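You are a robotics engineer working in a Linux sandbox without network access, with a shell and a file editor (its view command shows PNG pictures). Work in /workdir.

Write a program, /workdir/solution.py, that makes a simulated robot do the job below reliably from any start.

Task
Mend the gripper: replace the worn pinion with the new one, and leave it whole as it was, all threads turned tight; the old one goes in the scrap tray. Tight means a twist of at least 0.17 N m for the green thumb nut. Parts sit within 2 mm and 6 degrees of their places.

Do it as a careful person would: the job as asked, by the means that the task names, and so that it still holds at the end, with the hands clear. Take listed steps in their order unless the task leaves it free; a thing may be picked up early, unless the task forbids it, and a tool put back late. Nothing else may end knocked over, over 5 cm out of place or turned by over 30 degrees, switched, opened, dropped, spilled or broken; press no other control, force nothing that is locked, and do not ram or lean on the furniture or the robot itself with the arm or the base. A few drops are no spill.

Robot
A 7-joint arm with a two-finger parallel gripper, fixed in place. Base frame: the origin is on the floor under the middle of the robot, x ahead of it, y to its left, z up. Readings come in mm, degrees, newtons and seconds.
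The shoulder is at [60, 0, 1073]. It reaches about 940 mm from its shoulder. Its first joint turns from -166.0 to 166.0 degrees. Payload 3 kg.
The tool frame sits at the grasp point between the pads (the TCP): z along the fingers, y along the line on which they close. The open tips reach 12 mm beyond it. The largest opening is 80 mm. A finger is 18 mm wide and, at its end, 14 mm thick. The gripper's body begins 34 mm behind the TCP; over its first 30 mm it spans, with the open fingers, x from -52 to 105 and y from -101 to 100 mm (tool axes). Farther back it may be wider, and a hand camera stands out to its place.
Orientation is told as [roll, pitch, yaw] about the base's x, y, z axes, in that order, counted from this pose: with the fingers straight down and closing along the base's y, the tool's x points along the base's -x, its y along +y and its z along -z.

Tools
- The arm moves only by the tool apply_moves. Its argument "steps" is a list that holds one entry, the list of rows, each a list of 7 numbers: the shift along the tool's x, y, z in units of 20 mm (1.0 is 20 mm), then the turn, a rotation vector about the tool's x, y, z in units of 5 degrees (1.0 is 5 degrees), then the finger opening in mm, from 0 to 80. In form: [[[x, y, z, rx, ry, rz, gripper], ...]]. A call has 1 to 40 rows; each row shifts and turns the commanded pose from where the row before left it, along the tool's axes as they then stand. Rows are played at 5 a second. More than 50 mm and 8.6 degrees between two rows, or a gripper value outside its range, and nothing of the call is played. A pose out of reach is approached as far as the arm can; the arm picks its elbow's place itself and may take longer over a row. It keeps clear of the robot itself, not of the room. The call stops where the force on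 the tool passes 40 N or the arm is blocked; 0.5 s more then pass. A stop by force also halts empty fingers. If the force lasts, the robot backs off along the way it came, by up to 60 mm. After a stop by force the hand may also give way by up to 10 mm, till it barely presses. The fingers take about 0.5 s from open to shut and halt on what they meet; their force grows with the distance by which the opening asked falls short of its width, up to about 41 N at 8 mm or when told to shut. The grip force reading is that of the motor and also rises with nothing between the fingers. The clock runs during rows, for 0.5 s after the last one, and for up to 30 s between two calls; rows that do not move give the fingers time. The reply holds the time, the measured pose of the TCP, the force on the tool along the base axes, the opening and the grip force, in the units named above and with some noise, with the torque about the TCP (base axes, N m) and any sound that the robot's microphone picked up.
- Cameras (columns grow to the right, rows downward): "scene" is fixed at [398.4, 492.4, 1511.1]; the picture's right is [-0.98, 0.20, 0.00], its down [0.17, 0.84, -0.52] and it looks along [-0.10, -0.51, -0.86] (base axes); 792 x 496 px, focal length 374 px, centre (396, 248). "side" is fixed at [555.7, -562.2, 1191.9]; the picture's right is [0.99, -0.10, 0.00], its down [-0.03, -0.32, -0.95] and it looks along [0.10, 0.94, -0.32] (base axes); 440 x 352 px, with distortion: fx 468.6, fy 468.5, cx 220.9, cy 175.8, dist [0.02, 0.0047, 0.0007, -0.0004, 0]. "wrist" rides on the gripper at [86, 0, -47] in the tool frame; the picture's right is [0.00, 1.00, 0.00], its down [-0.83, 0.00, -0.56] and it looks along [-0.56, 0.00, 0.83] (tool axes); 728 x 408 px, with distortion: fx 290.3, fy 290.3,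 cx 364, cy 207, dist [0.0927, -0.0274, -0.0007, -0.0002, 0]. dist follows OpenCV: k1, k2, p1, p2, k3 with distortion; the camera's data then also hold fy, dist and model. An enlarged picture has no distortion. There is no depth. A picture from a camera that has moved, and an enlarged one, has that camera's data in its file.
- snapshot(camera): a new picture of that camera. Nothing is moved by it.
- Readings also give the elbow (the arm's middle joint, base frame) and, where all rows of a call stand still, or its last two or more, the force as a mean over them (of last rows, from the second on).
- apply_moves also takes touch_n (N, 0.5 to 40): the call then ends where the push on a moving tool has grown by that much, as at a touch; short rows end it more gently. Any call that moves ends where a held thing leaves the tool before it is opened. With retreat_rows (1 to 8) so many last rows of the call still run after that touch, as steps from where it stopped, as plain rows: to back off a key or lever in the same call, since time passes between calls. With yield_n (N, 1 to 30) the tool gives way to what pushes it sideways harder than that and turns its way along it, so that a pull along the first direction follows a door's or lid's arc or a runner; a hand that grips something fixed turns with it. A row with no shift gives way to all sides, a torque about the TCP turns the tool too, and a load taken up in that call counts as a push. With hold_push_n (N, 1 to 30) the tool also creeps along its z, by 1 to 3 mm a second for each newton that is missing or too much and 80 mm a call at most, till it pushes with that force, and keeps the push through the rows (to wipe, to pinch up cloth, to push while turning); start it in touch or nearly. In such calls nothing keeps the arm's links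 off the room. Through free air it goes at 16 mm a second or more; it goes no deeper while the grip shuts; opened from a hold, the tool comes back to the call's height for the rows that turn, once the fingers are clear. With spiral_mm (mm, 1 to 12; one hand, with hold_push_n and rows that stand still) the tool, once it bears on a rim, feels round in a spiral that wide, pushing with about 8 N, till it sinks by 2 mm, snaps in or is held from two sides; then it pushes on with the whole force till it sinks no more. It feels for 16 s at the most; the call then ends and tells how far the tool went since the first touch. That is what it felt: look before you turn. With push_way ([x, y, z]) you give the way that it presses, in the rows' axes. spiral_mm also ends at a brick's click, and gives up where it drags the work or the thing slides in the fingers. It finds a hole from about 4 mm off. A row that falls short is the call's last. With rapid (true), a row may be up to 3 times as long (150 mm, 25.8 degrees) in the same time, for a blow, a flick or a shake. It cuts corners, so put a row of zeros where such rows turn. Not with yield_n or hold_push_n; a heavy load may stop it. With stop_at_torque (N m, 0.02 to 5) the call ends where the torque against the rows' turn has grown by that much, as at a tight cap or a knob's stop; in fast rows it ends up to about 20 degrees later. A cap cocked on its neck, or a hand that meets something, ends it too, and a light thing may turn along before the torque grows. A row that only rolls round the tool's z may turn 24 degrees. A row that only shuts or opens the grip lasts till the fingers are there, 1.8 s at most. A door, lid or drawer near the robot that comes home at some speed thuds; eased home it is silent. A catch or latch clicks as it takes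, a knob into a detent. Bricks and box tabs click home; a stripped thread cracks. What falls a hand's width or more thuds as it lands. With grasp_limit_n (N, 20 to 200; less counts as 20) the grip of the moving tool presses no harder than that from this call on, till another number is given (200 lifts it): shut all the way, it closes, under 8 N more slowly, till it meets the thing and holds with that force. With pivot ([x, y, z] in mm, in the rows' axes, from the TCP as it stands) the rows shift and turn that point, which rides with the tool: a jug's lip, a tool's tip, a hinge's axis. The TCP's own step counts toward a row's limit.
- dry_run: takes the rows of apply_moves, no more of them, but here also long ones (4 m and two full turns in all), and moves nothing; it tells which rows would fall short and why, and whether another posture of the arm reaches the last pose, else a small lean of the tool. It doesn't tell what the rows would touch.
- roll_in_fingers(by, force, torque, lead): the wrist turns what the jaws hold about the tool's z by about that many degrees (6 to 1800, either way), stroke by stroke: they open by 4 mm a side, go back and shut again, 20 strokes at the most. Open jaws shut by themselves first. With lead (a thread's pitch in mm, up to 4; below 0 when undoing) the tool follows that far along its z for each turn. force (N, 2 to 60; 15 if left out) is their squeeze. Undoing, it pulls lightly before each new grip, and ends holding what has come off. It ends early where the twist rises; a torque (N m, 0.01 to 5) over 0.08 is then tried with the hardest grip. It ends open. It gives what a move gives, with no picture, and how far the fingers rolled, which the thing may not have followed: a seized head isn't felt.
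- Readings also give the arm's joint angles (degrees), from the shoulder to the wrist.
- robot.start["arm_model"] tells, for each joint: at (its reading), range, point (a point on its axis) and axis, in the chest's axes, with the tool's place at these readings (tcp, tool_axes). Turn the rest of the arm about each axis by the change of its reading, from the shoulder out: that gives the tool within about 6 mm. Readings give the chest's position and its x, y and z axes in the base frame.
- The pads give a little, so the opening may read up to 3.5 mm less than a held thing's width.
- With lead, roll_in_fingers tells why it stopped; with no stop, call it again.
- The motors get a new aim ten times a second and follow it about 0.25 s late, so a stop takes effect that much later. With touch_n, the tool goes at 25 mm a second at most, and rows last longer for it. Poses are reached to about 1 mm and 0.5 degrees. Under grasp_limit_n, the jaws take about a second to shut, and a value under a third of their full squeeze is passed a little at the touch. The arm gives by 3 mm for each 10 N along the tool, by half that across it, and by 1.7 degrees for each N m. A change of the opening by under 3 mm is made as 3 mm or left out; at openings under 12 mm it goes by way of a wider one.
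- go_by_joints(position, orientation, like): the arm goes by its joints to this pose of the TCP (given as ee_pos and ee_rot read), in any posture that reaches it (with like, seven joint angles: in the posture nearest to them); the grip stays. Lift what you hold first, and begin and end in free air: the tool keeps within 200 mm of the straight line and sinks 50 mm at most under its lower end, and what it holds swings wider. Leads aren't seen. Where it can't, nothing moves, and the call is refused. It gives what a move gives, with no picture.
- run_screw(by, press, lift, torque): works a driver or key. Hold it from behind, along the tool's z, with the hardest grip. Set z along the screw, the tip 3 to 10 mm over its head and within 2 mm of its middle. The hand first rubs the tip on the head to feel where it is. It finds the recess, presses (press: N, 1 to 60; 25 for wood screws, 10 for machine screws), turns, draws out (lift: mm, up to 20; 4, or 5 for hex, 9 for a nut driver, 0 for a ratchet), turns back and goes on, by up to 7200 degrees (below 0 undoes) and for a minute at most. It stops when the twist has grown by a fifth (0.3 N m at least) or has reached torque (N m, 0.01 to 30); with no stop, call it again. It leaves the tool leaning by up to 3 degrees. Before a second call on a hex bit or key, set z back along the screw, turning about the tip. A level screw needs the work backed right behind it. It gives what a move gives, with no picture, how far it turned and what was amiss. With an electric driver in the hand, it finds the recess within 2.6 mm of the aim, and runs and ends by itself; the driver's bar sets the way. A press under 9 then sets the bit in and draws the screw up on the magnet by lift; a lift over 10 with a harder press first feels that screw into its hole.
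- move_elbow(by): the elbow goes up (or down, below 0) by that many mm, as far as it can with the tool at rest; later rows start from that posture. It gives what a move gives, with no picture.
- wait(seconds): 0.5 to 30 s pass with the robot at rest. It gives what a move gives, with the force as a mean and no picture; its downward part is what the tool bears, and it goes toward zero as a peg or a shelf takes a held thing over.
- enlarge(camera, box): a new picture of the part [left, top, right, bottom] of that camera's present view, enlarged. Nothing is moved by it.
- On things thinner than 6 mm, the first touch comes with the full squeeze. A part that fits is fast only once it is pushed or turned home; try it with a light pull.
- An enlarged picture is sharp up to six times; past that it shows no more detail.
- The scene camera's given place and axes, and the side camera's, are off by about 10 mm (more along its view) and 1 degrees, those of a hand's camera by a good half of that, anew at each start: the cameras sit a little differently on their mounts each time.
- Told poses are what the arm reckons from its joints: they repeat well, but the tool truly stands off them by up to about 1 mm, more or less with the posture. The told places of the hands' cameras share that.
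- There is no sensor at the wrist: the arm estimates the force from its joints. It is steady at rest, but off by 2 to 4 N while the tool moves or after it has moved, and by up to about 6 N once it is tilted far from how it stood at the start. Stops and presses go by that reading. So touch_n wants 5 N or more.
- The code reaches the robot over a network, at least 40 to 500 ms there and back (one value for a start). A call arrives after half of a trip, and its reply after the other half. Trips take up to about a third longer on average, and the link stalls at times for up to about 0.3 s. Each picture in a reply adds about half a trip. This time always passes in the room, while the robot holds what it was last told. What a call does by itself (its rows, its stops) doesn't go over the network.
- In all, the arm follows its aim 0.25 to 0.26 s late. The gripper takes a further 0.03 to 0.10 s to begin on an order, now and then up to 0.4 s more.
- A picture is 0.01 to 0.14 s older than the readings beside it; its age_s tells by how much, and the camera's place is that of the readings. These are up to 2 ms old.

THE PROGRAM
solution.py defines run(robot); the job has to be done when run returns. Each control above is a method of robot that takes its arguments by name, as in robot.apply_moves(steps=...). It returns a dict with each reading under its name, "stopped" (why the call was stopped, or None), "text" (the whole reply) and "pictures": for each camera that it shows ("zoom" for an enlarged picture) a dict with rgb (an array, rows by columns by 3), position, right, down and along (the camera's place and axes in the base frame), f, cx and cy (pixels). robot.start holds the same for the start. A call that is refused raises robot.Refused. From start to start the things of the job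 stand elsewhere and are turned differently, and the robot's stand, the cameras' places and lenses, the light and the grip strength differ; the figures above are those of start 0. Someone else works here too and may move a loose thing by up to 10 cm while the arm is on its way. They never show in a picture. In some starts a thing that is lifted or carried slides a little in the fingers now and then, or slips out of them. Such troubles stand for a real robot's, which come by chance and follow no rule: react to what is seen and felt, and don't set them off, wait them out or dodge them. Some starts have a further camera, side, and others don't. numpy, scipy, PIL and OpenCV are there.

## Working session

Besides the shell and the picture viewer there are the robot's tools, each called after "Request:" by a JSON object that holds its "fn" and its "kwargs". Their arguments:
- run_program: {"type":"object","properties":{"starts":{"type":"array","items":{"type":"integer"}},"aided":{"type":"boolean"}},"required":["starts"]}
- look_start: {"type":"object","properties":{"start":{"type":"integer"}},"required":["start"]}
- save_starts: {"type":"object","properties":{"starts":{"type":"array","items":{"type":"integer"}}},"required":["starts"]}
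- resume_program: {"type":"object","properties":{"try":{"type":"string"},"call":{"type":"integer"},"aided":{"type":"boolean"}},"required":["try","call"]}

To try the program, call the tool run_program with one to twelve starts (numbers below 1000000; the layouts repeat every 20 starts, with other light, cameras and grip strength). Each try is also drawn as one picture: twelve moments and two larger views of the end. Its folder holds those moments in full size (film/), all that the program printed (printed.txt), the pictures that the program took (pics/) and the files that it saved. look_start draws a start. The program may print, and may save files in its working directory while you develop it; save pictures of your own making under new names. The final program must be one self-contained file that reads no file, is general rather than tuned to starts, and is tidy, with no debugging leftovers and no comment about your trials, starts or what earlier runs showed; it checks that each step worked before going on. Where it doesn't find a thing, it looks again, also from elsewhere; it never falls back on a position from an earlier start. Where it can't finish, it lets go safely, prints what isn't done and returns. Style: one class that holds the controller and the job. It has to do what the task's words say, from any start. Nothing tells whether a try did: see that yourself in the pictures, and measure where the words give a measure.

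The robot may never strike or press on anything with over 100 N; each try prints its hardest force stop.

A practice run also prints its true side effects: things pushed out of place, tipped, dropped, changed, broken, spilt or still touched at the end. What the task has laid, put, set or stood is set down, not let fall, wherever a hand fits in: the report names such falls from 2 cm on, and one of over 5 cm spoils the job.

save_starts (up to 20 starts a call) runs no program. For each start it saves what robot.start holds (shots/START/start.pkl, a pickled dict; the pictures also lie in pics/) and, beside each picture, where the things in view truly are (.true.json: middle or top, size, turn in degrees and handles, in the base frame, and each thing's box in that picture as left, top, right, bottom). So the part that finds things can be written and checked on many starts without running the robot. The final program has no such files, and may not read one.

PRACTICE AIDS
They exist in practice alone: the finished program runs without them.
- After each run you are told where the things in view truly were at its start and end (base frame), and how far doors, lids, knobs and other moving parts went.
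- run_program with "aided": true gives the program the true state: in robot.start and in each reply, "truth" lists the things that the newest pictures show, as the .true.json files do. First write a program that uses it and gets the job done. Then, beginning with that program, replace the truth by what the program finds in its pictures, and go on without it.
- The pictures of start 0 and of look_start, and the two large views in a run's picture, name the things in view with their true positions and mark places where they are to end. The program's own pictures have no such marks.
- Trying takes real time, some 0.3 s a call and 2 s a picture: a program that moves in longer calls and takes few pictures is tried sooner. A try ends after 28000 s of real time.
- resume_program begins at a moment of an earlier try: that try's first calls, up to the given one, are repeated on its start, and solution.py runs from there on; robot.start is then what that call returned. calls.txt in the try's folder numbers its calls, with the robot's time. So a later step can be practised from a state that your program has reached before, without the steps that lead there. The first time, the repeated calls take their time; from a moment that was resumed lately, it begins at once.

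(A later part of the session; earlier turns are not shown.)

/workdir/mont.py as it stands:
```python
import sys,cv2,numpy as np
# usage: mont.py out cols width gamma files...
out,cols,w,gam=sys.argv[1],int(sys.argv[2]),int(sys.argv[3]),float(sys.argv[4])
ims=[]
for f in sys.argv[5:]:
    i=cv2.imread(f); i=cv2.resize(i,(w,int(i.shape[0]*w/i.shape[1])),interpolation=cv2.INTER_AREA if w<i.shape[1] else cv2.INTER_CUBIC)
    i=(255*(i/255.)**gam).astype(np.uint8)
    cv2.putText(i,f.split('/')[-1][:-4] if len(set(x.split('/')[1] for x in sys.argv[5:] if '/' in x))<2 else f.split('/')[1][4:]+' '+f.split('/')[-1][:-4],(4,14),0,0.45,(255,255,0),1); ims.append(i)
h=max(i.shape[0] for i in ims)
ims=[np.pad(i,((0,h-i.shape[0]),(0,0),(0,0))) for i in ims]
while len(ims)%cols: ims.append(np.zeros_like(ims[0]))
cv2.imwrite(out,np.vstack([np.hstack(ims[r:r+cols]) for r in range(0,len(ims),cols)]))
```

```bash
cd /workdir; cat > lib.py <<'E'
import numpy as np, cv2, pickle, time, re
T0=time.time()
from scipy.spatial.transform import Rotation as Rot
R0=np.diag([-1.,1.,-1.])
def rmat(rpy): return Rot.from_euler('xyz',rpy,degrees=True).as_matrix()@R0
Rz=lambda y:Rot.from_euler('z',y,degrees=True).as_matrix()
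at=lambda p,z:np.r_[p[:2],z]
def proj(pic,P):
    d=np.array(P,float)-pic['position']; x=d@pic['right']/(d@pic['along']); y=d@pic['down']/(d@pic['along'])
    k=pic.get('dist')
    if k is not None:
        r2=x*x+y*y; f=1+k[0]*r2+k[1]*r2*r2; x,y=x*f,y*f
    return np.array([pic['cx']+pic['f']*x,pic['cy']+pic['f']*y])
def L(*a):
    with open('log.txt','a') as f: print(*a,file=f)
class Arm:
    def __init__(s,robot,g=80):
        s.r=robot; s.last=robot.start; s.g=g; s.sync(); s.tr=robot.start.get('truth')
    def log(s,tag,r):
        s.last=r; s.tr=r.get('truth',s.tr)
        f=lambda k:' '.join(str(x) for x in np.round(r[k],2)) if k in r else ''
        extra=[l for l in r['text'].split('\n') if not re.match(r'(t|ee_|contact_f|mean f|moment|grip_w|finger_f|joint|elbow|chest)\S*[: ]',l)]
        L(f"{tag} {r['t']} p[{f('ee_pos')}] r[{f('ee_rot')}] F[{f('mean force') or f('contact_force')}] M[{f('moment')}] w{r['grip_width']} g{r['finger_force']} q3 {r['joint angles'][2]}",' '.join(extra).replace("the force on the tool changed by as much as was asked; the commanded pose now lies on the row's line, as far along as the tool got",'TOUCH'))
    def meas(s):
        r=s.last; p=np.array(r['ee_pos'],float)
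        g=np.degrees(np.arctan2(p[1],p[0]-60))-r['joint angles'][6]
        return p,np.array([*r['ee_rot'][:2],r['ee_rot'][2]+360*np.round((g-r['ee_rot'][2])/360)])
    def sync(s): s.p,s.e=s.meas()
    yaw=property(lambda s:s.e[2])
    R=property(lambda s:rmat(s.e))
    def go(s,p=None,yaw=None,g=None,tilt=None,step=45,hold=0,tag='go',true=False,**kw):
        mp,me=s.meas()
        e=s.e.copy()
        if yaw is not None: e=np.array([0,0,yaw],float) if tilt is None else np.array([*tilt,yaw],float)
        if true: p=p+s.p-mp; e=e+s.e-me if yaw is not None else e
        p=s.p if p is None else np.array(p,float); g=s.g if g is None else g
        n=max(1,int(np.ceil(max(np.linalg.norm(p-s.p)/step,np.linalg.norm(e-s.e)/8.4))))
        rows=[];Rc=s.R
        for i in range(1,n+1):
            Rn=rmat(s.e+(e-s.e)*i/n)
            rows.append([float(x) for x in (*(Rc.T@(p-s.p)/n/20),*(Rot.from_matrix(Rc.T@Rn).as_rotvec(degrees=True)/5),g)]); Rc=Rn
        rows+=[[0,0,0,0,0,0,g]]*hold
        for i in range(0,len(rows),40):
            r=s.r.apply_moves(steps=[rows[i:i+40]],**kw); s.log(tag,r)
            if r['stopped']: break
        s.g=g
        if 'out of reach' in r['text'] or (r['stopped'] and not ('touch_n' in kw or 'stop_at_torque' in kw or 'hold_push_n' in kw)): raise RuntimeError('stopped')
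        if 'hold_push_n' in kw or 'yield_n' in kw: s.sync()
        elif r['stopped']:
            d=p-s.p; k=np.clip((s.meas()[0]-s.p)@d/(d@d),0,1); s.p=s.p+k*d; s.e=s.e+k*(e-s.e)
        else: s.p=p;s.e=e
        return r
    def spin(s,yaw,g=None,pre=0,post=0,rate=24,**kw):
        g=s.g if g is None else g
        d=s.yaw-yaw; n=max(1,int(np.ceil(abs(d)/rate)))
        r=s.r.apply_moves(steps=[[[0,0,0,0,0,0,g]]*pre+[[0,0,0,0,0,float(d/n/5),g]]*n+[[0,0,0,0,0,0,g]]*post],**kw); s.log('spin',r)
        if r['stopped']: yaw=s.meas()[1][2]; d=s.yaw-yaw
        e=Rot.from_matrix(s.R@Rz(d)@R0).as_euler('xyz',degrees=True); s.e=np.array([e[0],e[1],e[2]+360*np.round((yaw-e[2])/360)]); s.g=g
        if 'out of reach' in r['text']: raise RuntimeError('reach')
        return r
    def keep(s,name,pic):
        cv2.imwrite(name+'.png',pic['rgb'][...,::-1])
        pickle.dump(dict(pic=pic,pos=s.last['ee_pos'],rot=s.last['ee_rot'],truth=s.tr,width=s.last['grip_width']),open(name+'.pkl','wb'))
    def snap(s,name,cam='wrist'):
        r=s.r.snapshot(camera=cam); s.tr=r.get('truth'); s.keep(name,r['pictures'][cam]); return r['pictures'][cam]
    def zoom(s,name,box,cam='wrist'):
        r=s.r.enlarge(camera=cam,box=[int(b) for b in box]); s.tr=r.get('truth'); s.keep(name,r['pictures']['zoom']); return r['pictures']['zoom']
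    def zoom_at(a,name,P,half=45):
        pic=dict(position=a.p+a.R@np.array([85.6,0,-48.2]),right=a.R@[0,1,0],down=a.R@[-.8266,0,-.5628],along=a.R@[-.5628,0,.8266],f=290.3,cx=364,cy=207,dist=[.0927,-.0274])
        q=proj(pic,P); x0=np.clip(q[0]-half*1.78,0,728-half*3.56); y0=np.clip(q[1]-half,0,408-2*half)
        return a.zoom(name,[x0,y0,x0+half*3.56,y0+2*half])
    def tp(a,names=None):
        L('   TRUTH',' ; '.join(f"{t['name'].split()[-1]} {t.get('centre')} y{t.get('yaw')} t{t.get('tilt')} {t.get('foot_top_z')}".replace('.0','').replace(',','') for t in a.tr if 'centre' in t and 'USB' not in t['name'] and 'leaf' not in t['name'] and (names is None or any(n in t['name'] for n in names))))
E
cat > e8.py <<'E'
def run(robot):
    a=Arm(robot)
    T=robot.start['truth']
    get=lambda n:[t for t in a.tr if t['name']==n][0]
    b=get('gripper bridge'); c=np.array(b['centre']); yaw=b['yaw']+90; u=Rz(yaw)@[1,0,0]; v=Rz(yaw)@[0,1,0]
    az=np.degrees(np.arctan2(c[1],c[0]-60))
    a.go(at(c-u*100,1090),yaw); a.snap('top'); a.tp(); TT=a.tr
    lo,hi=az-95,az+185
    spots={'n0':c-v*100-u*165,'n1':c-v*50-u*165,'br':c+v*70-u*170,'co':c-u*165}
    def lay(name,z,yw=yaw):
        s=spots[name]
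        a.go(at(a.p,890)); a.go(at(s,890),yw); a.go(at(s,z+8)); a.go(at(s,z-4),step=2,touch_n=5)
        spots[name]=a.meas()[0]; a.go(g=38); a.zoom_at(name+'_laid',a.p-[0,0,5],60 if name!='br' else 110); a.tp(); a.go(at(s,890))
    def down(s,z0,z1,yw):
        a.go(at(s,z0),yw); a.go(at(s,(z0+z1*2)/3),yw,true=True); a.go(at(s,z1),yw,true=True)
    def take(name,yw=yaw):
        s=spots[name]
        a.go(at(a.p,890)); a.go(at(s,890),yw,g=38); a.snap(name+'_far'); a.go(at(s,s[2]+45)); a.zoom_at(name+'_table',s-[0,0,5],45 if name!='br' else 120)
        down(s,s[2]+25,s[2],yw); a.go(g=0,grasp_limit_n=200); a.zoom_at(name+'_grip',a.p-[0,0,5],55 if name!='br' else 110); a.go(at(s,890),yw)
    for name,n in (('n0',c-u*48),('n1',c+u*48)):
        a.go(at(n,880),lo+10,g=34); a.go(at(n,830),lo,step=15)
        for k in range(8):
            a.spin(hi,g=0,pre=1,grasp_limit_n=200 if k==0 else 25)
            if k<7: a.spin(lo,g=33,pre=1); a.go(a.p+[0,0,.78])
        a.go(a.p+[0,0,3],hold=3)
        a.go(a.p+[0,0,12],step=3)
        a.go(at(n,870)); a.spin(yaw)
        a.zoom_at(name+'_hand',a.p-[0,0,5],55)
        lay(name,734)
    a.go(at(c,880),yaw,g=34); a.zoom_at('bridge',c,100)
    down(c,850,830,yaw); a.go(g=0,grasp_limit_n=200); a.zoom_at('br_first',a.p-[0,0,5],110)
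    a.go(a.p+[0,0,24],step=3)
    a.go(at(c,890)); a.zoom_at('br_hand',a.p-[0,0,5],110)
    lay('br',760)
    a.go(at(c,880),yaw,g=34); a.zoom_at('open0',at(c,800),90)
    a.go(at(c,860),yaw+90,g=32); a.zoom_at('open1',at(c,800),70)
    down(c,835,813,yaw+90); a.go(g=0); a.go(a.p+[0,0,20],step=3); a.zoom_at('co_hand',a.p-[0,0,15],70)
    lay('co',733)
    a.go(at(c+v*80,900),yaw+90,g=30); a.zoom_at('worn_top',at(c,790),60)
    a.go(at(c,860)); a.zoom_at('worn',at(c,790),60)
    down(c,830,803.5,yaw+90); a.go(g=0); a.zoom_at('worn_grip',a.p-[0,0,10],80); a.go(a.p+[0,0,40],step=3); a.zoom_at('worn_hand',a.p-[0,0,20],80); a.tp()
    a.go(at(c+v*80,900)); a.zoom_at('empty_top',at(c,790),80)
    a.go(at(c+u*80,900),yaw+180); a.zoom_at('empty_top2',at(c,790),80)
    a.go(at(c+u*80,900),yaw); a.zoom_at('empty_top3',at(c,790),80)
    a.tr=TT; tr=get('scrap'); s=np.array(tr['top'])
    a.go(at(s,900),yaw); a.go(at(s,760)); a.go(at(s,745),step=2,touch_n=5); a.go(g=30); a.go(at(s,900)); a.snap('tray')
    a.go(at(c-u*100,1090),yaw); a.snap('top2'); a.tp()
    p=get('pinion'); s=np.array(p['centre']); P=360/14
    yw=p['yaw']; yw+=P*np.round((yaw-yw)/P)   # tool x along the pinion's x
    a.go(at(s+Rz(yw)@[50,0,0],880),yw,g=34); a.zoom_at('pin_top',s,35)
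    a.go(at(s,800)); a.zoom_at('pin_table',s,45)
    down(s,770,745.5,yw); a.go(g=0); a.zoom_at('pin_grip',s,60); a.go(at(s,890)); a.zoom_at('pin_hand',a.p-[0,0,10],60)
    a.go(at(c,890),yaw+90); down(c,865,842,yaw+90); a.zoom_at('pin_over',at(c,825),90)
    a.go(at(c,802),yaw+90,true=True,step=2,touch_n=8); a.tp()
    if a.p[2]>805: a.go(hold=3,hold_push_n=10,spiral_mm=3)
    a.go(g=30); a.go(at(c,860)); a.zoom_at('pin_in',at(c,790),70); a.tp()
    take('co'); a.go(at(c,890),yaw+90); down(c,855,830,yaw+90); a.zoom_at('co_over',at(c,822),70); a.go(at(c,811),yaw+90,true=True,step=2,touch_n=8)
    if a.p[2]>815: a.go(hold=3,hold_push_n=10,spiral_mm=3)
    a.go(g=32); a.go(at(c,860)); a.zoom_at('co_in',at(c,800),70); a.tp()
    take('br'); a.go(at(c,890),yaw); down(c,870,848,yaw); a.zoom_at('br_over',at(c,830),130); a.go(at(c,828),yaw,true=True,step=2,touch_n=8)
    if a.p[2]>832: a.go(hold=3,hold_push_n=10,spiral_mm=3)
    a.go(g=34); a.go(at(c,880)); a.zoom_at('br_in',at(c,815),100); a.tp()
    for name,n in (('n0',c-u*48),('n1',c+u*48)):
        take(name); a.go(at(n,890)); a.spin(hi); down(n,865,844,hi); a.zoom_at(name+'_over',at(n,832),70); a.go(at(n,832),hi,true=True,step=1.5,touch_n=6); a.tp(['nut'])
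        for k in range(7):
            a.spin(lo,g=0,pre=1 if k else 0,grasp_limit_n=25); a.spin(hi,g=33,pre=1); a.go(a.p-[0,0,.78])
            a.tp(['nut'])
            if k in (0,1,6): a.zoom_at(f'{name}_k{k}',at(n,828),60)
        if name=='n0':
            a.go(g=0,grasp_limit_n=200)
            for k in range(16): a.spin(a.yaw-17,rate=6,post=2); a.tp(['nut'])
            a.go(g=34)
        else:
            a.spin(az+45)
            r=robot.roll_in_fingers(by=720,force=20,lead=1.0,torque=0.3); a.log('roll',r); a.sync(); a.g=36
        a.snap(f'{name}_end'); a.tp(['nut'])
        a.go(at(n,890))
E
cat lib.py e8.py > solution.py
```

```text
(no output)
```

Request:
{"fn": "run_program", "kwargs": {"starts": [9,4,13], "aided": true}}

```text
start 9: the program crashed; ended at 252 s after 161 calls; force stops 1, the hardest at 40 N; side effects: none; picture: runs/011_start9/film.png
truly, at the start (base frame, mm): gripper jaw middle [575.0, 291.0, 811.0], turned -45.0 degrees; gripper jaw middle [549.0, 296.0, 811.0], turned 135.0 degrees; pinion middle [520.0, 459.0, 731.0], turned 164.0 degrees; brass collar middle [562.0, 294.0, 804.0], turned -45.0 degrees; gripper bridge middle [562.0, 294.0, 810.0], turned -45.0 degrees; green thumb nut middle [528.0, 260.0, 822.0], turned -45.0 degrees; green thumb nut middle [596.0, 328.0, 822.0], turned -45.0 degrees; worn pinion middle [562.0, 294.0, 789.0], turned -45.0 degrees; scrap top [732.0, 152.0, 724.0], turned -45.0 degrees; scrap tray middle [732.0, 152.0, 734.0], turned -45.0 degrees
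truly, at the end (base frame, mm): gripper jaw middle [575.0, 291.0, 811.0], turned -45.0 degrees; gripper jaw middle [548.0, 296.0, 811.0], turned 135.0 degrees; pinion middle [562.0, 294.0, 789.0], turned -97.0 degrees; brass collar middle [446.0, 177.0, 724.0], turned -135.0 degrees; gripper bridge middle [392.0, 224.0, 740.0], turned -45.0 degrees; green thumb nut middle [516.0, 107.0, 726.0], turned -142.0 degrees; green thumb nut middle [481.0, 142.0, 726.0], turned -141.0 degrees; worn pinion middle [733.0, 152.0, 735.0], turned -135.0 degrees; scrap top [732.0, 152.0, 724.0], turned -45.0 degrees; scrap tray middle [732.0, 152.0, 734.0], turned -45.0 degrees; USB cable connector middle [629.0, -124.0, 723.0], turned -135.0 degrees; USB cable connector middle [704.0, -116.0, 723.0], turned 45.0 degrees; USB cable middle [707.0, -127.0, 722.0]; gripper leaflet middle [699.0, 537.0, 853.0], turned -31.0 degrees
Traceback (most recent call last):
  File "solution.py", line 130, in run
    take('co'); a.go(at(c,890),yaw+90); down(c,855,830,yaw+90); a.zoom_at('co_over',at(c,822),70); a.go(at(c,811),yaw+90,true=True,step=2,touch_n=8)
    ~~~~^^^^^^
  File "solution.py", line 92, in take
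    down(s,s[2]+25,s[2],yw); a.go(g=0,grasp_limit_n=200); a.zoom_at(name+'_grip',a.p-[0,0,5],55 if name!='br' else 110); a.go(at(s,890),yw)
    ~~~~^^^^^^^^^^^^^^^^^^^
  File "solution.py", line 88, in down
    a.go(at(s,z0),yw); a.go(at(s,(z0+z1*2)/3),yw,true=True); a.go(at(s,z1),yw,true=True)
                                                             ~~~~^^^^^^^^^^^^^^^^^^^^^^^
  File "solution.py", line 47, in go
    if 'out of reach' in r['text'] or (r['stopped'] and not ('touch_n' in kw or 'stop_at_torque' in kw or 'hold_push_n' in kw)): raise RuntimeError('stopped')
                                                                                                                                 ^^^^^^^^^^^^^^^^^^^^^^^^^^^^^
RuntimeError: stopped

start 4: the program ran to its end; ended at 500 s after 302 calls; force stops 0; side effects: none; picture: runs/011_start4/film.png
truly, at the start (base frame, mm): gripper jaw middle [646.0, 220.0, 811.0], turned -45.0 degrees; gripper jaw middle [620.0, 225.0, 811.0], turned 135.0 degrees; pinion middle [746.0, 169.0, 731.0], turned 63.0 degrees; gripper bridge middle [633.0, 223.0, 810.0], turned -45.0 degrees; green thumb nut middle [599.0, 189.0, 822.0], turned -45.0 degrees; green thumb nut middle [667.0, 257.0, 822.0], turned -45.0 degrees; worn pinion middle [633.0, 223.0, 789.0], turned -45.0 degrees; scrap top [803.0, 81.0, 724.0], turned -45.0 degrees
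truly, at the end (base frame, mm): gripper jaw middle [646.0, 220.0, 811.0], turned -45.0 degrees; gripper jaw middle [619.0, 226.0, 811.0], turned 135.0 degrees; pinion middle [633.0, 223.0, 789.0], turned 160.0 degrees; gripper bridge middle [633.0, 223.0, 810.0], turned -45.0 degrees; green thumb nut middle [599.0, 189.0, 822.0], turned -13.0 degrees; green thumb nut middle [667.0, 257.0, 822.0], turned -1.0 degrees; worn pinion middle [803.0, 81.0, 735.0], turned -135.0 degrees; scrap top [803.0, 81.0, 724.0], turned -45.0 degrees; scrap tray middle [803.0, 81.0, 734.0], turned -45.0 degrees; gripper leaflet middle [923.0, 399.0, 853.0], turned -26.0 degrees

start 13: the program crashed; ended at 287 s after 138 calls; force stops 1, the hardest at 40 N; side effects: none; picture: runs/011_start13/film.png
truly, at the start (base frame, mm): gripper jaw middle [646.0, 362.0, 811.0], turned -45.0 degrees; gripper jaw middle [620.0, 367.0, 811.0], turned 135.0 degrees; pinion middle [536.0, 390.0, 731.0], turned -163.0 degrees; brass collar middle [633.0, 364.0, 804.0], turned -45.0 degrees; gripper bridge middle [633.0, 364.0, 810.0], turned -45.0 degrees; green thumb nut middle [599.0, 330.0, 822.0], turned -45.0 degrees; green thumb nut middle [667.0, 398.0, 822.0], turned -45.0 degrees; worn pinion middle [633.0, 364.0, 789.0], turned -45.0 degrees; scrap top [803.0, 223.0, 724.0], turned -45.0 degrees
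truly, at the end (base frame, mm): gripper jaw middle [646.0, 362.0, 811.0], turned -45.0 degrees; gripper jaw middle [620.0, 367.0, 811.0], turned 135.0 degrees; pinion middle [536.0, 390.0, 731.0], turned -163.0 degrees; brass collar middle [516.0, 247.0, 724.0], turned -135.0 degrees; gripper bridge middle [464.0, 293.0, 740.0], turned -45.0 degrees; green thumb nut middle [587.0, 176.0, 726.0], turned -138.0 degrees; green thumb nut middle [551.0, 211.0, 726.0], turned -139.0 degrees; worn pinion middle [804.0, 223.0, 735.0], turned -149.0 degrees; gripper leaflet middle [721.0, 566.0, 853.0], turned -42.0 degrees; scrap tray middle [803.0, 223.0, 734.0], turned -45.0 degrees
Traceback (most recent call last):
  File "solution.py", line 125, in run
    down(s,770,745.5,yw); a.go(g=0); a.zoom_at('pin_grip',s,60); a.go(at(s,890)); a.zoom_at('pin_hand',a.p-[0,0,10],60)
    ~~~~^^^^^^^^^^^^^^^^
  File "solution.py", line 88, in down
    a.go(at(s,z0),yw); a.go(at(s,(z0+z1*2)/3),yw,true=True); a.go(at(s,z1),yw,true=True)
    ~~~~^^^^^^^^^^^^^
  File "solution.py", line 47, in go
    if 'out of reach' in r['text'] or (r['stopped'] and not ('touch_n' in kw or 'stop_at_torque' in kw or 'hold_push_n' in kw)): raise RuntimeError('stopped')
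                                                                                                                                 ^^^^^^^^^^^^^^^^^^^^^^^^^^^^^
RuntimeError: stopped
```

```bash
cd /workdir; tail -12 runs/011_start9/log.txt | cut -c1-250; echo; awk '/^go 1[0-9][0-9]\./{f=1} f' runs/011_start4/log.txt | awk '$2>188 || $1=="TRUTH"' | tail -n +6 | grep -v "^go.* \(889\|890\)\.[0-9]\] " | cut -c1-330 | head -90
```

```text
go 236.6 p[562.2 293.8 842.6] r[-0.2 0.3 135.0] F[1.1 1.5 -0.7] M[-0.19 0.03 0.06] w15.6 g40.7 q3 54.8 
go 241.5 p[562.2 293.7 803.3] r[0.2 0.1 135.0] F[-0.6 0.6 -0.5] M[-0.04 -0.02 0.06] w15.6 g41.2 q3 50.9 
   TRUTH jaw [575 291 811] y-45 t0 [778 844] ; jaw [548 296 811] y135 t0 [778 844] ; pinion [562 294 789] y-97 t0 [778 800] ; collar [446 177 724] y-135 t0 [720 729] ; bridge [392 224 740] y-45 t0 [720 759] ; nut [516 107 726] y-142 t0 [720 733] ; nu
go 242.5 p[562.3 293.5 802.7] r[0.2 0.1 135.0] F[-0.51 0.17 0.28] M[-0.02 -0.13 0.13] w29.6 g0.0 q3 50.9 
go 243.5 p[561.2 293.4 861.4] r[0.2 0.1 135.0] F[1.3 -0.2 -2.8] M[0.09 0.04 -0.04] w29.6 g0.0 q3 57.2 
   TRUTH jaw [575 291 811] y-45 t0 [778 844] ; jaw [548 296 811] y135 t0 [778 844] ; pinion [562 294 789] y-97 t0 [778 800] ; collar [446 177 724] y-135 t0 [720 729] ; bridge [392 224 740] y-45 t0 [720 759] ; nut [516 107 726] y-142 t0 [720 733] ; nu
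go 244.5 p[561.2 293.5 891.1] r[0.2 0.1 135.0] F[0.3 -0.3 -2.5] M[-0.01 0.03 0.03] w29.6 g0.0 q3 60.6 
go 247.3 p[445.6 176.5 890.5] r[0.0 -0.3 44.9] F[1.7 2.8 -2.5] M[-0.16 0.19 0.01] w37.8 g0.1 q3 76.9 
go 248.9 p[446.2 177.6 778.2] r[0.0 0.2 45.0] F[2.9 0.7 -1.8] M[-0.16 0.27 0.1] w37.8 g0.0 q3 37.8 
go 249.8 p[445.4 177.5 758.1] r[0.0 0.1 45.1] F[1.0 1.3 -0.3] M[-0.14 0.01 0.0] w37.8 g0.0 q3 32.8 
go 250.7 p[445.6 176.3 741.9] r[0.0 0.1 45.0] F[-0.5 1.5 -0.1] M[-0.37 -0.17 0.06] w37.8 g0.0 q3 29.2 
go 251.7 p[445.2 177.5 732.5] r[0.0 0.1 45.0] F[1.3 0.2 1.5] M[-0.13 0.18 -0.02] w37.8 g0.1 q3 27.4 stops so far: 1, the hardest at 40 N stopped in row 1: the force on the tool passed its limit at 40 N (the readings are from after the stop); the comm

go 192.6 p[515.7 106.9 733.2] r[0.0 0.1 44.9] F[-0.85 1.24 -0.84] M[-0.09 0.0 -0.13] w37.8 g0.0 q3 19.9 
   TRUTH jaw [646 220 811] y-45 t0 [778 844] ; jaw [620 225 811] y135 t0 [778 844] ; pinion [746 169 731] y63 t0 [720 742] ; collar [516 107 724] y-135 t0 [720 729] ; bridge [463 153 740] y-45 t0 [720 759] ; nut [587 36 726] y-138 t0 [720 733] ; nut [553 72 726] y-139 t0 [720 733] ; pinion [633 223 789] y-45 t0 [778 800] ; tray 
go 196.9 p[576.4 280.1 900.0] r[0.1 0.0 135.1] F[-2.3 -0.5 -1.0] M[-0.02 -0.24 -0.18] w29.8 g0.0 q3 53.6 
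go 198.1 p[632.5 223.3 859.7] r[0.1 -0.2 134.9] F[-2.1 0.3 -1.6] M[0.07 -0.19 -0.12] w29.8 g0.0 q3 47.0 
go 199.1 p[633.2 223.6 830.3] r[0.0 0.0 134.8] F[-1.3 0.3 0.9] M[0.09 -0.14 -0.12] w29.8 g0.1 q3 44.1 
go 199.8 p[632.0 223.4 811.5] r[0.1 0.0 135.3] F[-1.5 -0.8 -1.2] M[0.11 -0.12 -0.11] w29.8 g0.1 q3 43.4 
go 200.6 p[633.1 222.6 804.1] r[0.0 0.1 134.8] F[-1.4 -0.8 -2.1] M[0.25 -0.2 0.02] w29.8 g0.0 q3 42.6 
go 201.6 p[633.1 222.5 804.2] r[0.0 0.1 134.8] F[-1.46 -0.67 -2.13] M[0.18 -0.23 -0.02] w16.0 g44.6 q3 42.6 
go 205.2 p[633.0 222.2 844.4] r[0.0 0.0 134.8] F[-0.2 1.7 -1.7] M[-0.17 -0.02 -0.15] w16.0 g44.2 q3 46.1 
   TRUTH jaw [646 220 811] y-45 t0 [778 844] ; jaw [620 225 811] y135 t0 [778 844] ; pinion [746 169 731] y63 t0 [720 742] ; bridge [463 153 740] y-45 t0 [720 759] ; nut [587 36 726] y-138 t0 [720 733] ; nut [553 72 726] y-139 t0 [720 733] ; pinion [633 222 829] y-45 t1 [818 841] ; tray [803 81 734] y-45 t0 [720 748]
go 206.5 p[575.9 279.6 900.1] r[0.0 0.0 134.8] F[-0.6 1.3 -1.4] M[-0.15 -0.06 -0.03] w16.0 g43.7 q3 53.5 
go 209.5 p[689.1 280.3 900.1] r[0.0 0.0 -135.2] F[-3.3 1.5 -0.2] M[-0.22 -0.41 -0.21] w16.0 g43.8 q3 58.7 
go 214.7 p[689.2 280.1 900.4] r[-0.3 0.0 45.2] F[-3.1 -0.3 -1.5] M[-0.12 -0.3 -0.05] w16.0 g44.2 q3 32.2 
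go 216.7 p[802.5 81.0 900.0] r[0.0 0.0 44.9] F[-1.7 1.6 -0.2] M[-0.15 -0.14 -0.06] w16.0 g44.0 q3 28.9 
go 218.3 p[802.5 80.9 760.2] r[0.0 0.0 45.0] F[0.1 1.7 -2.0] M[-0.13 0.09 0.0] w16.0 g44.0 q3 23.9 
go 220.4 p[802.8 81.2 750.2] r[0.0 0.0 45.0] F[-0.5 1.0 -0.1] M[-0.05 -0.02 -0.08] w16.0 g43.9 q3 23.5 stopped in row 8: TOUCH
go 221.2 p[802.7 81.1 750.1] r[0.0 0.0 45.0] F[-0.28 1.05 -0.27] M[-0.08 -0.02 -0.07] w30.0 g0.0 q3 23.5 
go 222.6 p[802.2 81.6 899.4] r[0.0 0.0 45.0] F[-0.8 2.0 -1.4] M[-0.3 -0.05 -0.05] w30.0 g0.0 q3 26.7 
go 224.8 p[562.6 152.1 1089.3] r[-0.1 -0.2 44.9] F[-1.1 2.3 -0.2] M[-0.21 -0.22 -0.11] w30.0 g0.1 q3 40.1 
   TRUTH jaw [646 220 811] y-45 t0 [778 844] ; jaw [619 226 811] y135 t0 [778 844] ; pinion [746 169 731] y63 t0 [720 742] ; collar [516 107 724] y-135 t0 [720 729] ; bridge [463 153 740] y-45 t0 [720 759] ; nut [587 36 726] y-138 t0 [720 733] ; nut [553 72 726] y-139 t0 [720 733] ; pinion [803 81 735] y-135 t0 [724 746] ; tray 
go 227.0 p[785.4 200.2 879.7] r[0.1 0.1 37.3] F[-0.8 0.8 -1.9] M[0.01 -0.11 -0.04] w34.0 g0.0 q3 27.6 
go 228.5 p[746.0 168.9 799.6] r[0.0 -0.1 37.4] F[0.2 0.9 -1.3] M[-0.06 0.03 -0.07] w34.0 g0.0 q3 27.1 
go 229.5 p[746.1 169.5 769.1] r[0.0 -0.1 37.4] F[-0.7 1.1 0.4] M[-0.14 -0.18 0.06] w34.0 g0.1 q3 25.6 
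go 230.3 p[745.5 168.7 754.0] r[0.0 -0.1 37.4] F[-0.3 2.1 0.0] M[-0.21 -0.1 0.05] w34.0 g0.0 q3 24.9 
go 231.1 p[747.0 169.4 747.4] r[0.4 0.1 37.0] F[1.7 3.6 3.7] M[-0.04 0.27 -0.39] w34.0 g0.2 q3 24.8 
go 232.1 p[747.1 169.2 746.3] r[0.0 0.3 36.8] F[2.66 2.62 2.67] M[0.01 -0.04 -0.31] w16.0 g44.0 q3 24.5 
go 237.6 p[632.6 223.4 864.9] r[0.0 -0.1 135.2] F[-2.1 1.6 -1.1] M[-0.14 -0.23 -0.08] w16.0 g43.8 q3 49.1 
go 238.3 p[632.9 223.0 849.2] r[0.0 -0.1 135.2] F[-2.4 1.8 -1.2] M[-0.22 -0.31 0.07] w16.0 g44.0 q3 47.6 
go 239.2 p[633.2 222.7 842.3] r[-0.1 -0.1 134.7] F[-2.2 1.5 -0.5] M[-0.16 -0.27 0.24] w16.0 g43.7 q3 46.8 
go 240.8 p[633.1 223.0 839.4] r[0.0 -0.1 134.7] F[-2.8 0.0 -0.8] M[0.07 -0.29 -0.18] w16.0 g44.1 q3 46.4 stopped in row 5: TOUCH
   TRUTH jaw [646 220 811] y-45 t0 [778 844] ; jaw [619 226 811] y135 t0 [778 844] ; pinion [634 222 824] y161 t1 [813 835] ; collar [516 107 724] y-135 t0 [720 729] ; bridge [463 153 740] y-45 t0 [720 759] ; nut [587 36 726] y-138 t0 [720 733] ; nut [553 72 726] y-139 t0 [720 733] ; pinion [803 81 735] y-135 t0 [724 746] ; tray
go 244.5 p[631.9 223.9 804.1] r[0.1 0.3 134.8] F[-2.43 0.79 3.04] M[0.04 -0.05 0.01] w16.0 g44.0 q3 42.8 stopped in row 4: it sank and bears again, or is held from two sides; the commanded pose is now the measured one
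go 245.5 p[631.9 224.0 804.1] r[0.1 0.3 134.8] F[-0.41 1.01 0.29] M[0.07 -0.08 0.02] w29.8 g0.1 q3 42.8 
go 246.5 p[633.0 222.5 859.5] r[0.1 0.3 134.7] F[-1.0 0.1 -1.8] M[0.02 -0.01 -0.06] w29.8 g0.1 q3 47.5 
   TRUTH jaw [646 220 811] y-45 t0 [778 844] ; jaw [619 226 811] y135 t0 [778 844] ; pinion [633 223 789] y160 t0 [778 800] ; collar [516 107 724] y-135 t0 [720 729] ; bridge [463 153 740] y-45 t0 [720 759] ; nut [587 36 726] y-138 t0 [720 733] ; nut [553 72 726] y-139 t0 [720 733] ; pinion [803 81 735] y-135 t0 [724 746] ; tray
go 251.6 p[515.6 106.5 778.5] r[0.0 0.2 44.8] F[-1.1 -0.3 -1.4] M[0.14 -0.06 -0.06] w37.8 g0.1 q3 27.6 
go 252.6 p[516.1 106.9 758.7] r[-0.1 0.1 44.9] F[-1.4 2.0 0.5] M[-0.15 -0.05 -0.13] w37.8 g0.0 q3 24.0 
go 253.4 p[514.8 106.9 741.5] r[-0.1 0.1 44.8] F[-1.9 0.0 -1.4] M[0.0 -0.21 -0.11] w37.8 g0.0 q3 21.0 
go 254.2 p[515.5 106.6 733.5] r[0.0 -0.3 45.4] F[-1.1 0.0 -1.9] M[0.05 -0.06 0.01] w37.8 g0.0 q3 19.7 
go 255.2 p[515.4 106.6 733.5] r[0.0 -0.4 45.4] F[-1.4 0.07 -1.83] M[0.05 -0.05 0.01] w18.8 g44.3 q3 19.7 
go 260.4 p[632.8 223.0 855.2] r[0.2 0.1 134.8] F[-1.7 -0.1 -1.6] M[0.1 -0.13 -0.07] w18.8 g44.1 q3 48.2 
go 261.2 p[633.1 223.0 838.0] r[-0.3 0.0 135.3] F[-0.3 1.0 -1.0] M[-0.17 0.1 -0.02] w18.8 g43.6 q3 46.6 
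go 262.0 p[633.2 222.9 830.0] r[0.2 0.1 134.7] F[-1.6 -0.3 -1.8] M[0.0 -0.11 0.05] w18.8 g43.7 q3 45.7 
go 264.7 p[632.8 222.6 812.9] r[-0.3 0.0 135.3] F[-2.1 0.9 3.7] M[-0.19 0.14 -0.06] w18.8 g43.9 q3 44.2 
go 266.1 p[632.8 222.6 812.9] r[-0.3 0.0 135.3] F[-0.88 1.51 -0.58] M[-0.2 0.08 -0.09] w31.9 g0.1 q3 44.2 
go 267.1 p[633.0 222.7 860.0] r[0.0 -0.2 135.3] F[-0.3 1.2 -2.4] M[-0.13 -0.02 -0.08] w31.9 g0.1 q3 48.3 
   TRUTH jaw [646 220 811] y-45 t0 [778 844] ; jaw [619 226 811] y135 t0 [778 844] ; pinion [633 223 789] y160 t0 [778 800] ; collar [633 223 804] y-45 t0 [800 809] ; bridge [463 153 740] y-45 t0 [720 759] ; nut [587 36 726] y-138 t0 [720 733] ; nut [553 72 726] y-139 t0 [720 733] ; pinion [803 81 735] y-135 t0 [724 746] ; tray 
go 272.2 p[462.8 153.0 804.1] r[-0.1 0.1 44.9] F[0.1 1.5 -0.6] M[-0.09 -0.09 0.05] w37.8 g0.1 q3 35.6 
go 273.1 p[463.3 152.1 784.1] r[-0.1 0.1 44.8] F[-0.3 1.2 -0.1] M[-0.09 0.0 -0.11] w37.8 g0.1 q3 31.9 
go 273.9 p[462.6 153.0 768.0] r[-0.1 0.1 44.9] F[-0.5 1.3 -0.2] M[-0.1 -0.02 0.06] w37.8 g0.0 q3 27.9 
go 274.7 p[463.4 154.0 759.4] r[-0.1 0.1 45.4] F[-2.5 1.6 0.5] M[-0.23 -0.17 -0.06] w37.8 g0.1 q3 26.1 
go 275.7 p[463.1 153.8 759.2] r[-0.1 0.0 45.4] F[-2.36 2.13 -0.19] M[-0.22 -0.16 -0.14] w20.3 g43.8 q3 26.0 
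go 278.7 p[633.6 222.6 888.4] r[-0.1 0.1 44.9] F[-1.4 1.0 -1.9] M[0.0 -0.15 -0.07] w20.3 g43.9 q3 43.2 
go 279.5 p[632.7 223.0 869.8] r[-0.1 0.0 44.9] F[0.7 0.8 -1.0] M[-0.04 0.12 -0.08] w20.3 g44.5 q3 41.6 
go 280.3 p[633.6 223.3 855.1] r[-0.1 0.0 44.9] F[-0.3 0.2 -1.6] M[0.06 0.17 -0.07] w20.3 g44.2 q3 40.2 
go 281.1 p[632.7 222.4 847.4] r[-0.1 0.0 44.9] F[-0.4 1.2 -1.5] M[-0.09 -0.02 0.07] w20.5 g43.8 q3 39.6 
go 283.9 p[633.5 223.2 829.5] r[0.2 0.2 45.2] F[-2.2 -0.5 2.1] M[-0.18 0.12 -0.1] w20.3 g43.8 q3 38.1 
go 284.9 p[633.8 223.4 829.1] r[0.2 0.2 45.2] F[-0.78 0.75 0.58] M[-0.19 -0.01 -0.14] w34.4 g0.1 q3 38.1 
go 285.8 p[633.5 223.1 879.9] r[0.2 0.2 45.2] F[-0.7 1.5 -1.7] M[-0.16 -0.11 -0.02] w34.4 g0.1 q3 43.2 
   TRUTH jaw [646 220 811] y-45 t0 [778 844] ; jaw [619 226 811] y135 t0 [778 844] ; pinion [633 223 789] y160 t0 [778 800] ; bridge [633 223 810] y-45 t0 [790 830] ; nut [587 36 726] y-138 t0 [720 733] ; nut [553 72 726] y-139 t0 [720 733] ; pinion [803 81 735] y-135 t0 [724 746] ; tray [803 81 734] y-45 t0 [720 748]
go 291.2 p[587.5 36.1 779.2] r[0.2 0.0 44.9] F[-0.3 0.4 -0.6] M[0.03 0.0 -0.13] w38.4 g0.0 q3 32.3 
go 292.2 p[587.5 35.6 759.7] r[0.1 0.0 44.9] F[-1.6 0.3 -0.9] M[-0.03 -0.12 -0.1] w38.4 g0.1 q3 30.7 
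go 293.0 p[586.2 36.3 741.1] r[0.1 0.0 44.9] F[-1.2 0.0 -1.3] M[-0.04 -0.24 -0.13] w38.4 g0.1 q3 28.2 
go 293.8 p[586.5 36.6 734.4] r[-0.2 0.0 44.8] F[-1.7 0.5 -0.8] M[0.04 -0.13 -0.04] w38.4 g0.0 q3 27.2 
go 294.8 p[586.4 36.6 734.4] r[-0.2 0.0 45.4] F[-2.0 0.58 -0.48] M[0.0 -0.14 -0.03] w23.0 g43.9 q3 27.2 
spin 299.7 p[600.2 189.3 890.3] r[-0.3 0.0 -154.7] F[-0.5 1.7 -1.9] M[-0.1 -0.05 0.05] w23.0 g43.8 q3 69.9 
go 300.5 p[600.2 189.5 864.8] r[-0.2 0.0 -154.2] F[-1.2 1.3 0.0] M[-0.17 0.01 -0.09] w23.0 g43.9 q3 66.6 
go 301.3 p[599.2 188.1 851.1] r[0.3 0.3 -153.3] F[-0.6 2.5 -1.0] M[-0.2 -0.02 -0.03] w23.0 g43.7 q3 64.8 
go 302.1 p[599.1 189.9 844.1] r[0.0 -0.4 -153.8] F[-0.3 1.4 0.1] M[-0.09 -0.06 -0.07] w23.0 g44.1 q3 63.9 
go 304.5 p[598.6 188.8 835.6] r[-0.2 0.0 -153.8] F[-0.4 -0.2 1.5] M[0.13 -0.02 -0.05] w22.8 g43.5 q3 62.9 stopped in row 8: TOUCH
   TRUTH nut [599 189 828] y22 t0 [822 835] ; nut [553 72 726] y-139 t0 [720 733]
spin 307.7 p[598.8 188.8 835.2] r[0.0 -0.1 -73.5] F[-1.0 2.1 -0.8] M[-0.2 -0.12 0.01] w23.0 g27.0 q3 19.4 
spin 311.1 p[598.9 189.3 835.7] r[0.0 0.1 -153.4] F[0.0 0.8 -0.6] M[-0.11 -0.02 -0.09] w33.1 g0.0 q3 63.0 
go 311.8 p[599.1 189.2 834.8] r[0.0 0.1 -154.0] F[-0.7 1.2 0.5] M[-0.14 -0.07 -0.02] w33.1 g0.0 q3 62.8 
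   TRUTH nut [599 189 827] y102 t0 [821 834] ; nut [553 72 726] y-139 t0 [720 733]
spin 316.4 p[598.8 189.1 834.3] r[0.1 -0.1 -73.9] F[-1.3 0.2 -0.9] M[0.03 -0.26 -0.03] w22.6 g25.7 q3 18.8 
spin 320.5 p[598.8 189.4 834.8] r[0.1 0.0 -153.8] F[-1.6 1.1 -2.4] M[-0.19 -0.13 -0.01] w32.7 g0.1 q3 62.6 
go 321.3 p[598.9 189.5 833.8] r[0.1 0.0 -153.9] F[-1.1 0.9 -1.7] M[-0.08 -0.1 -0.04] w32.7 g0.1 q3 62.5 
   TRUTH nut [599 189 826] y-178 t0 [820 833] ; nut [553 72 726] y-139 t0 [720 733]
spin 325.1 p[599.2 188.1 833.3] r[-0.1 0.1 -74.4] F[-0.7 -2.0 -1.6] M[-0.08 -0.07 0.08] w22.6 g24.6 q3 18.7 
spin 328.5 p[598.8 189.6 833.4] r[0.0 0.1 -153.4] F[-1.0 1.0 -0.4] M[0.01 -0.03 -0.04] w32.7 g0.1 q3 62.4 
go 329.2 p[599.0 189.5 832.8] r[0.0 0.1 -153.9] F[-0.5 2.0 -0.5] M[-0.15 -0.02 -0.01] w32.7 g0.0 q3 62.2 
   TRUTH nut [599 189 826] y-91 t0 [819 832] ; nut [553 72 726] y-139 t0 [720 733]
spin 333.7 p[598.9 189.1 832.4] r[-0.1 0.0 -73.8] F[0.9 0.8 -2.8] M[-0.03 0.02 -0.03] w23.2 g24.9 q3 19.7 
spin 338.2 p[598.8 189.4 833.0] r[-0.3 -0.1 -153.6] F[-0.6 2.4 -1.1] M[-0.22 -0.23 -0.13] w33.1 g0.0 q3 62.8 
go 339.0 p[598.8 189.5 831.8] r[-0.3 -0.1 -153.6] F[-0.6 2.4 -0.6] M[-0.24 -0.14 -0.06] w33.1 g0.0 q3 62.7 
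   TRUTH nut [599 189 825] y-10 t0 [818 831] ; nut [553 72 726] y-139 t0 [720 733]
spin 342.8 p[598.9 189.0 831.4] r[0.0 -0.2 -74.2] F[-2.3 -0.7 -1.6] M[-0.26 -0.15 -0.06] w23.0 g25.7 q3 19.3 
spin 346.0 p[599.0 189.8 832.1] r[0.0 0.0 -153.6] F[-0.4 1.0 -0.8] M[-0.04 0.1 -0.12] w33.1 g0.0 q3 62.8 
go 346.8 p[599.0 189.4 831.3] r[0.0 0.0 -153.8] F[-0.6 0.2 -0.7] M[-0.03 0.01 -0.1] w33.1 g0.0 q3 62.7 
```

```bash
cd /workdir; awk '/^go 346.8/{f=1} f' runs/011_start4/log.txt | sed 's/; nut \[553.*//' | cut -c1-260 | awk 'NR>9 && NR<48'; echo ...; tail -8 runs/011_start4/log.txt | cut -c1-500
```

```text
   TRUTH nut [599 189 823] y-124 t0 [816 829] 
go 365.4 p[599.2 189.0 829.4] r[0.2 0.3 -154.0] F[-0.94 0.6 -0.76] M[-0.16 -0.18 -0.01] w23.0 g44.6 q3 62.7 
spin 367.0 p[599.3 188.8 829.4] r[0.0 0.0 -170.7] F[1.25 -1.0 -1.47] M[-0.22 -0.24 -0.08] w23.0 g44.4 q3 60.8 
   TRUTH nut [599 189 823] y-141 t0 [816 829] 
spin 368.6 p[599.3 188.7 829.4] r[0.1 0.1 172.0] F[1.87 0.69 -0.89] M[-0.12 -0.06 -0.07] w23.0 g43.7 q3 59.5 
   TRUTH nut [599 189 823] y-159 t0 [816 829] 
spin 370.2 p[599.3 188.5 829.3] r[0.1 -0.1 155.0] F[3.06 -0.38 -1.59] M[-0.16 0.02 0.09] w23.0 g43.6 q3 57.3 
   TRUTH nut [599 189 822] y-175 t0 [816 829] 
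spin 371.8 p[599.2 188.3 829.3] r[0.1 -0.1 138.1] F[-1.56 -2.64 -0.21] M[0.08 -0.31 -0.13] w23.0 g44.1 q3 54.9 
   TRUTH nut [599 189 822] y168 t0 [816 829] 
spin 373.3 p[599.0 188.3 829.3] r[0.0 0.1 121.0] F[-1.53 -1.68 0.1] M[-0.22 -0.13 -0.09] w23.0 g44.1 q3 53.1 
   TRUTH nut [599 189 822] y151 t0 [816 829] 
spin 374.9 p[598.9 188.2 829.4] r[-0.1 -0.1 104.0] F[-0.91 -1.62 -1.35] M[-0.33 -0.31 0.07] w23.0 g44.3 q3 50.4 
   TRUTH nut [599 189 822] y133 t0 [816 829] 
spin 376.5 p[598.7 188.2 829.3] r[-0.3 0.0 86.9] F[0.14 -2.25 0.63] M[-0.04 -0.23 -0.14] w23.0 g43.8 q3 47.5 
   TRUTH nut [599 189 822] y116 t0 [816 829] 
spin 378.1 p[598.6 188.3 829.3] r[0.0 -0.1 69.9] F[-2.07 -2.14 -0.15] M[-0.22 -0.41 -0.12] w23.0 g43.8 q3 45.6 
   TRUTH nut [599 189 822] y99 t0 [816 829] 
spin 379.7 p[598.5 188.4 829.3] r[-0.3 0.0 53.0] F[-2.39 -2.39 -0.08] M[0.0 0.03 -0.09] w23.0 g44.0 q3 42.4 
   TRUTH nut [599 189 822] y83 t0 [816 829] 
spin 381.3 p[598.5 188.4 829.2] r[0.0 0.1 36.1] F[-2.77 -2.25 -0.98] M[-0.06 0.06 0.04] w23.0 g44.0 q3 39.3 
   TRUTH nut [599 189 822] y66 t0 [816 829] 
spin 382.9 p[598.5 188.6 829.2] r[0.1 0.2 19.0] F[-1.38 -1.91 -0.54] M[0.08 -0.01 -0.13] w23.0 g43.6 q3 37.3 
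   TRUTH nut [599 189 822] y49 t0 [816 829] 
spin 384.5 p[598.4 188.7 829.1] r[0.2 0.1 2.2] F[-1.39 -2.83 -0.83] M[-0.18 0.0 -0.06] w23.0 g43.7 q3 34.0 
   TRUTH nut [599 189 822] y32 t0 [816 829] 
spin 386.1 p[598.5 188.8 829.2] r[0.3 0.1 -14.9] F[-2.61 -2.48 -2.08] M[-0.22 -0.08 -0.14] w23.0 g44.1 q3 30.6 
   TRUTH nut [599 189 822] y15 t0 [816 829] 
spin 387.6 p[598.7 188.8 829.3] r[-0.1 0.3 -31.9] F[-1.32 -2.12 -0.57] M[0.2 -0.14 -0.02] w22.8 g43.8 q3 27.1 
   TRUTH nut [599 189 822] y4 t0 [816 829] 
spin 389.2 p[598.9 188.7 829.3] r[-0.1 0.3 -48.6] F[-0.73 0.59 -0.6] M[0.04 -0.19 0.05] w22.4 g44.3 q3 24.9 
   TRUTH nut [599 189 822] y-2 t0 [816 829] 
spin 390.8 p[598.8 188.8 829.3] r[-0.1 0.3 -65.6] F[-1.73 0.48 -1.37] M[0.05 -0.42 0.14] w22.6 g43.7 q3 21.5 
   TRUTH nut [599 189 822] y-13 t0 [816 829] 
go 391.8 p[598.9 188.8 830.2] r[0.0 0.3 -66.2] F[-1.34 0.86 -2.12] M[-0.06 -0.09 0.03] w33.6 g0.0 q3 21.4 
   TRUTH nut [599 189 822] y-13 t0 [816 829] 
go 392.9 p[600.3 189.1 889.6] r[0.0 0.3 -66.2] F[-0.3 2.6 -1.7] M[-0.23 0.02 -0.02] w33.6 g0.1 q3 24.2 
go 393.7 p[600.3 189.3 889.4] r[0.0 0.3 -66.2] F[-0.2 2.46 -1.64] M[-0.23 0.04 0.0] w33.6 g0.0 q3 24.2 
...
spin 465.7 p[667.1 255.9 830.1] r[0.2 -0.1 -74.5] F[-2.9 -2.4 -2.0] M[0.26 -0.13 -0.06] w22.6 g24.7 q3 12.9 
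spin 469.1 p[667.4 256.7 830.3] r[0.1 0.2 -153.6] F[-0.8 0.4 0.5] M[-0.09 -0.1 0.01] w32.7 g0.0 q3 57.6 
go 469.9 p[667.4 256.8 830.2] r[0.1 0.2 -154.2] F[0.1 0.5 0.7] M[-0.09 -0.03 -0.07] w32.7 g0.1 q3 57.5 
   TRUTH nut [599 189 822] y-13 t0 [816 829] ; nut [667 257 823] y-120 t0 [816 829]
spin 471.8 p[668.8 256.7 830.0] r[-0.3 -0.3 65.6] F[-0.1 0.9 -0.8] M[-0.08 -0.13 -0.03] w32.7 g0.1 q3 38.8 
roll 498.6 p[667.2 256.9 829.5] r[-0.1 -0.5 13.9] F[-1.31 0.46 0.11] M[-0.02 -0.14 -0.04] w36.5 g0.1 q3 8.6 fingers rolled: 226.0 strokes: 4 stopped: the twist at the wrist rose to the torque asked for
   TRUTH nut [599 189 822] y-13 t0 [816 829] ; nut [667 257 822] y-1 t0 [816 829]
go 499.8 p[666.5 257.0 889.9] r[-0.1 -0.5 13.8] F[-1.6 0.3 -1.4] M[0.02 -0.23 0.09] w36.5 g0.0 q3 9.5 
```

```bash
cd /workdir; d=runs/011_start4; python mont.py v/a.png 3 620 0.8 $d/{worn_top,worn,worn_grip,worn_hand,empty_top,empty_top2,empty_top3,pin_top,pin_table,pin_grip,pin_hand,pin_over,pin_in,co_table,co_grip,co_over,co_in,br_table}.png
```

```text
(no output)
```

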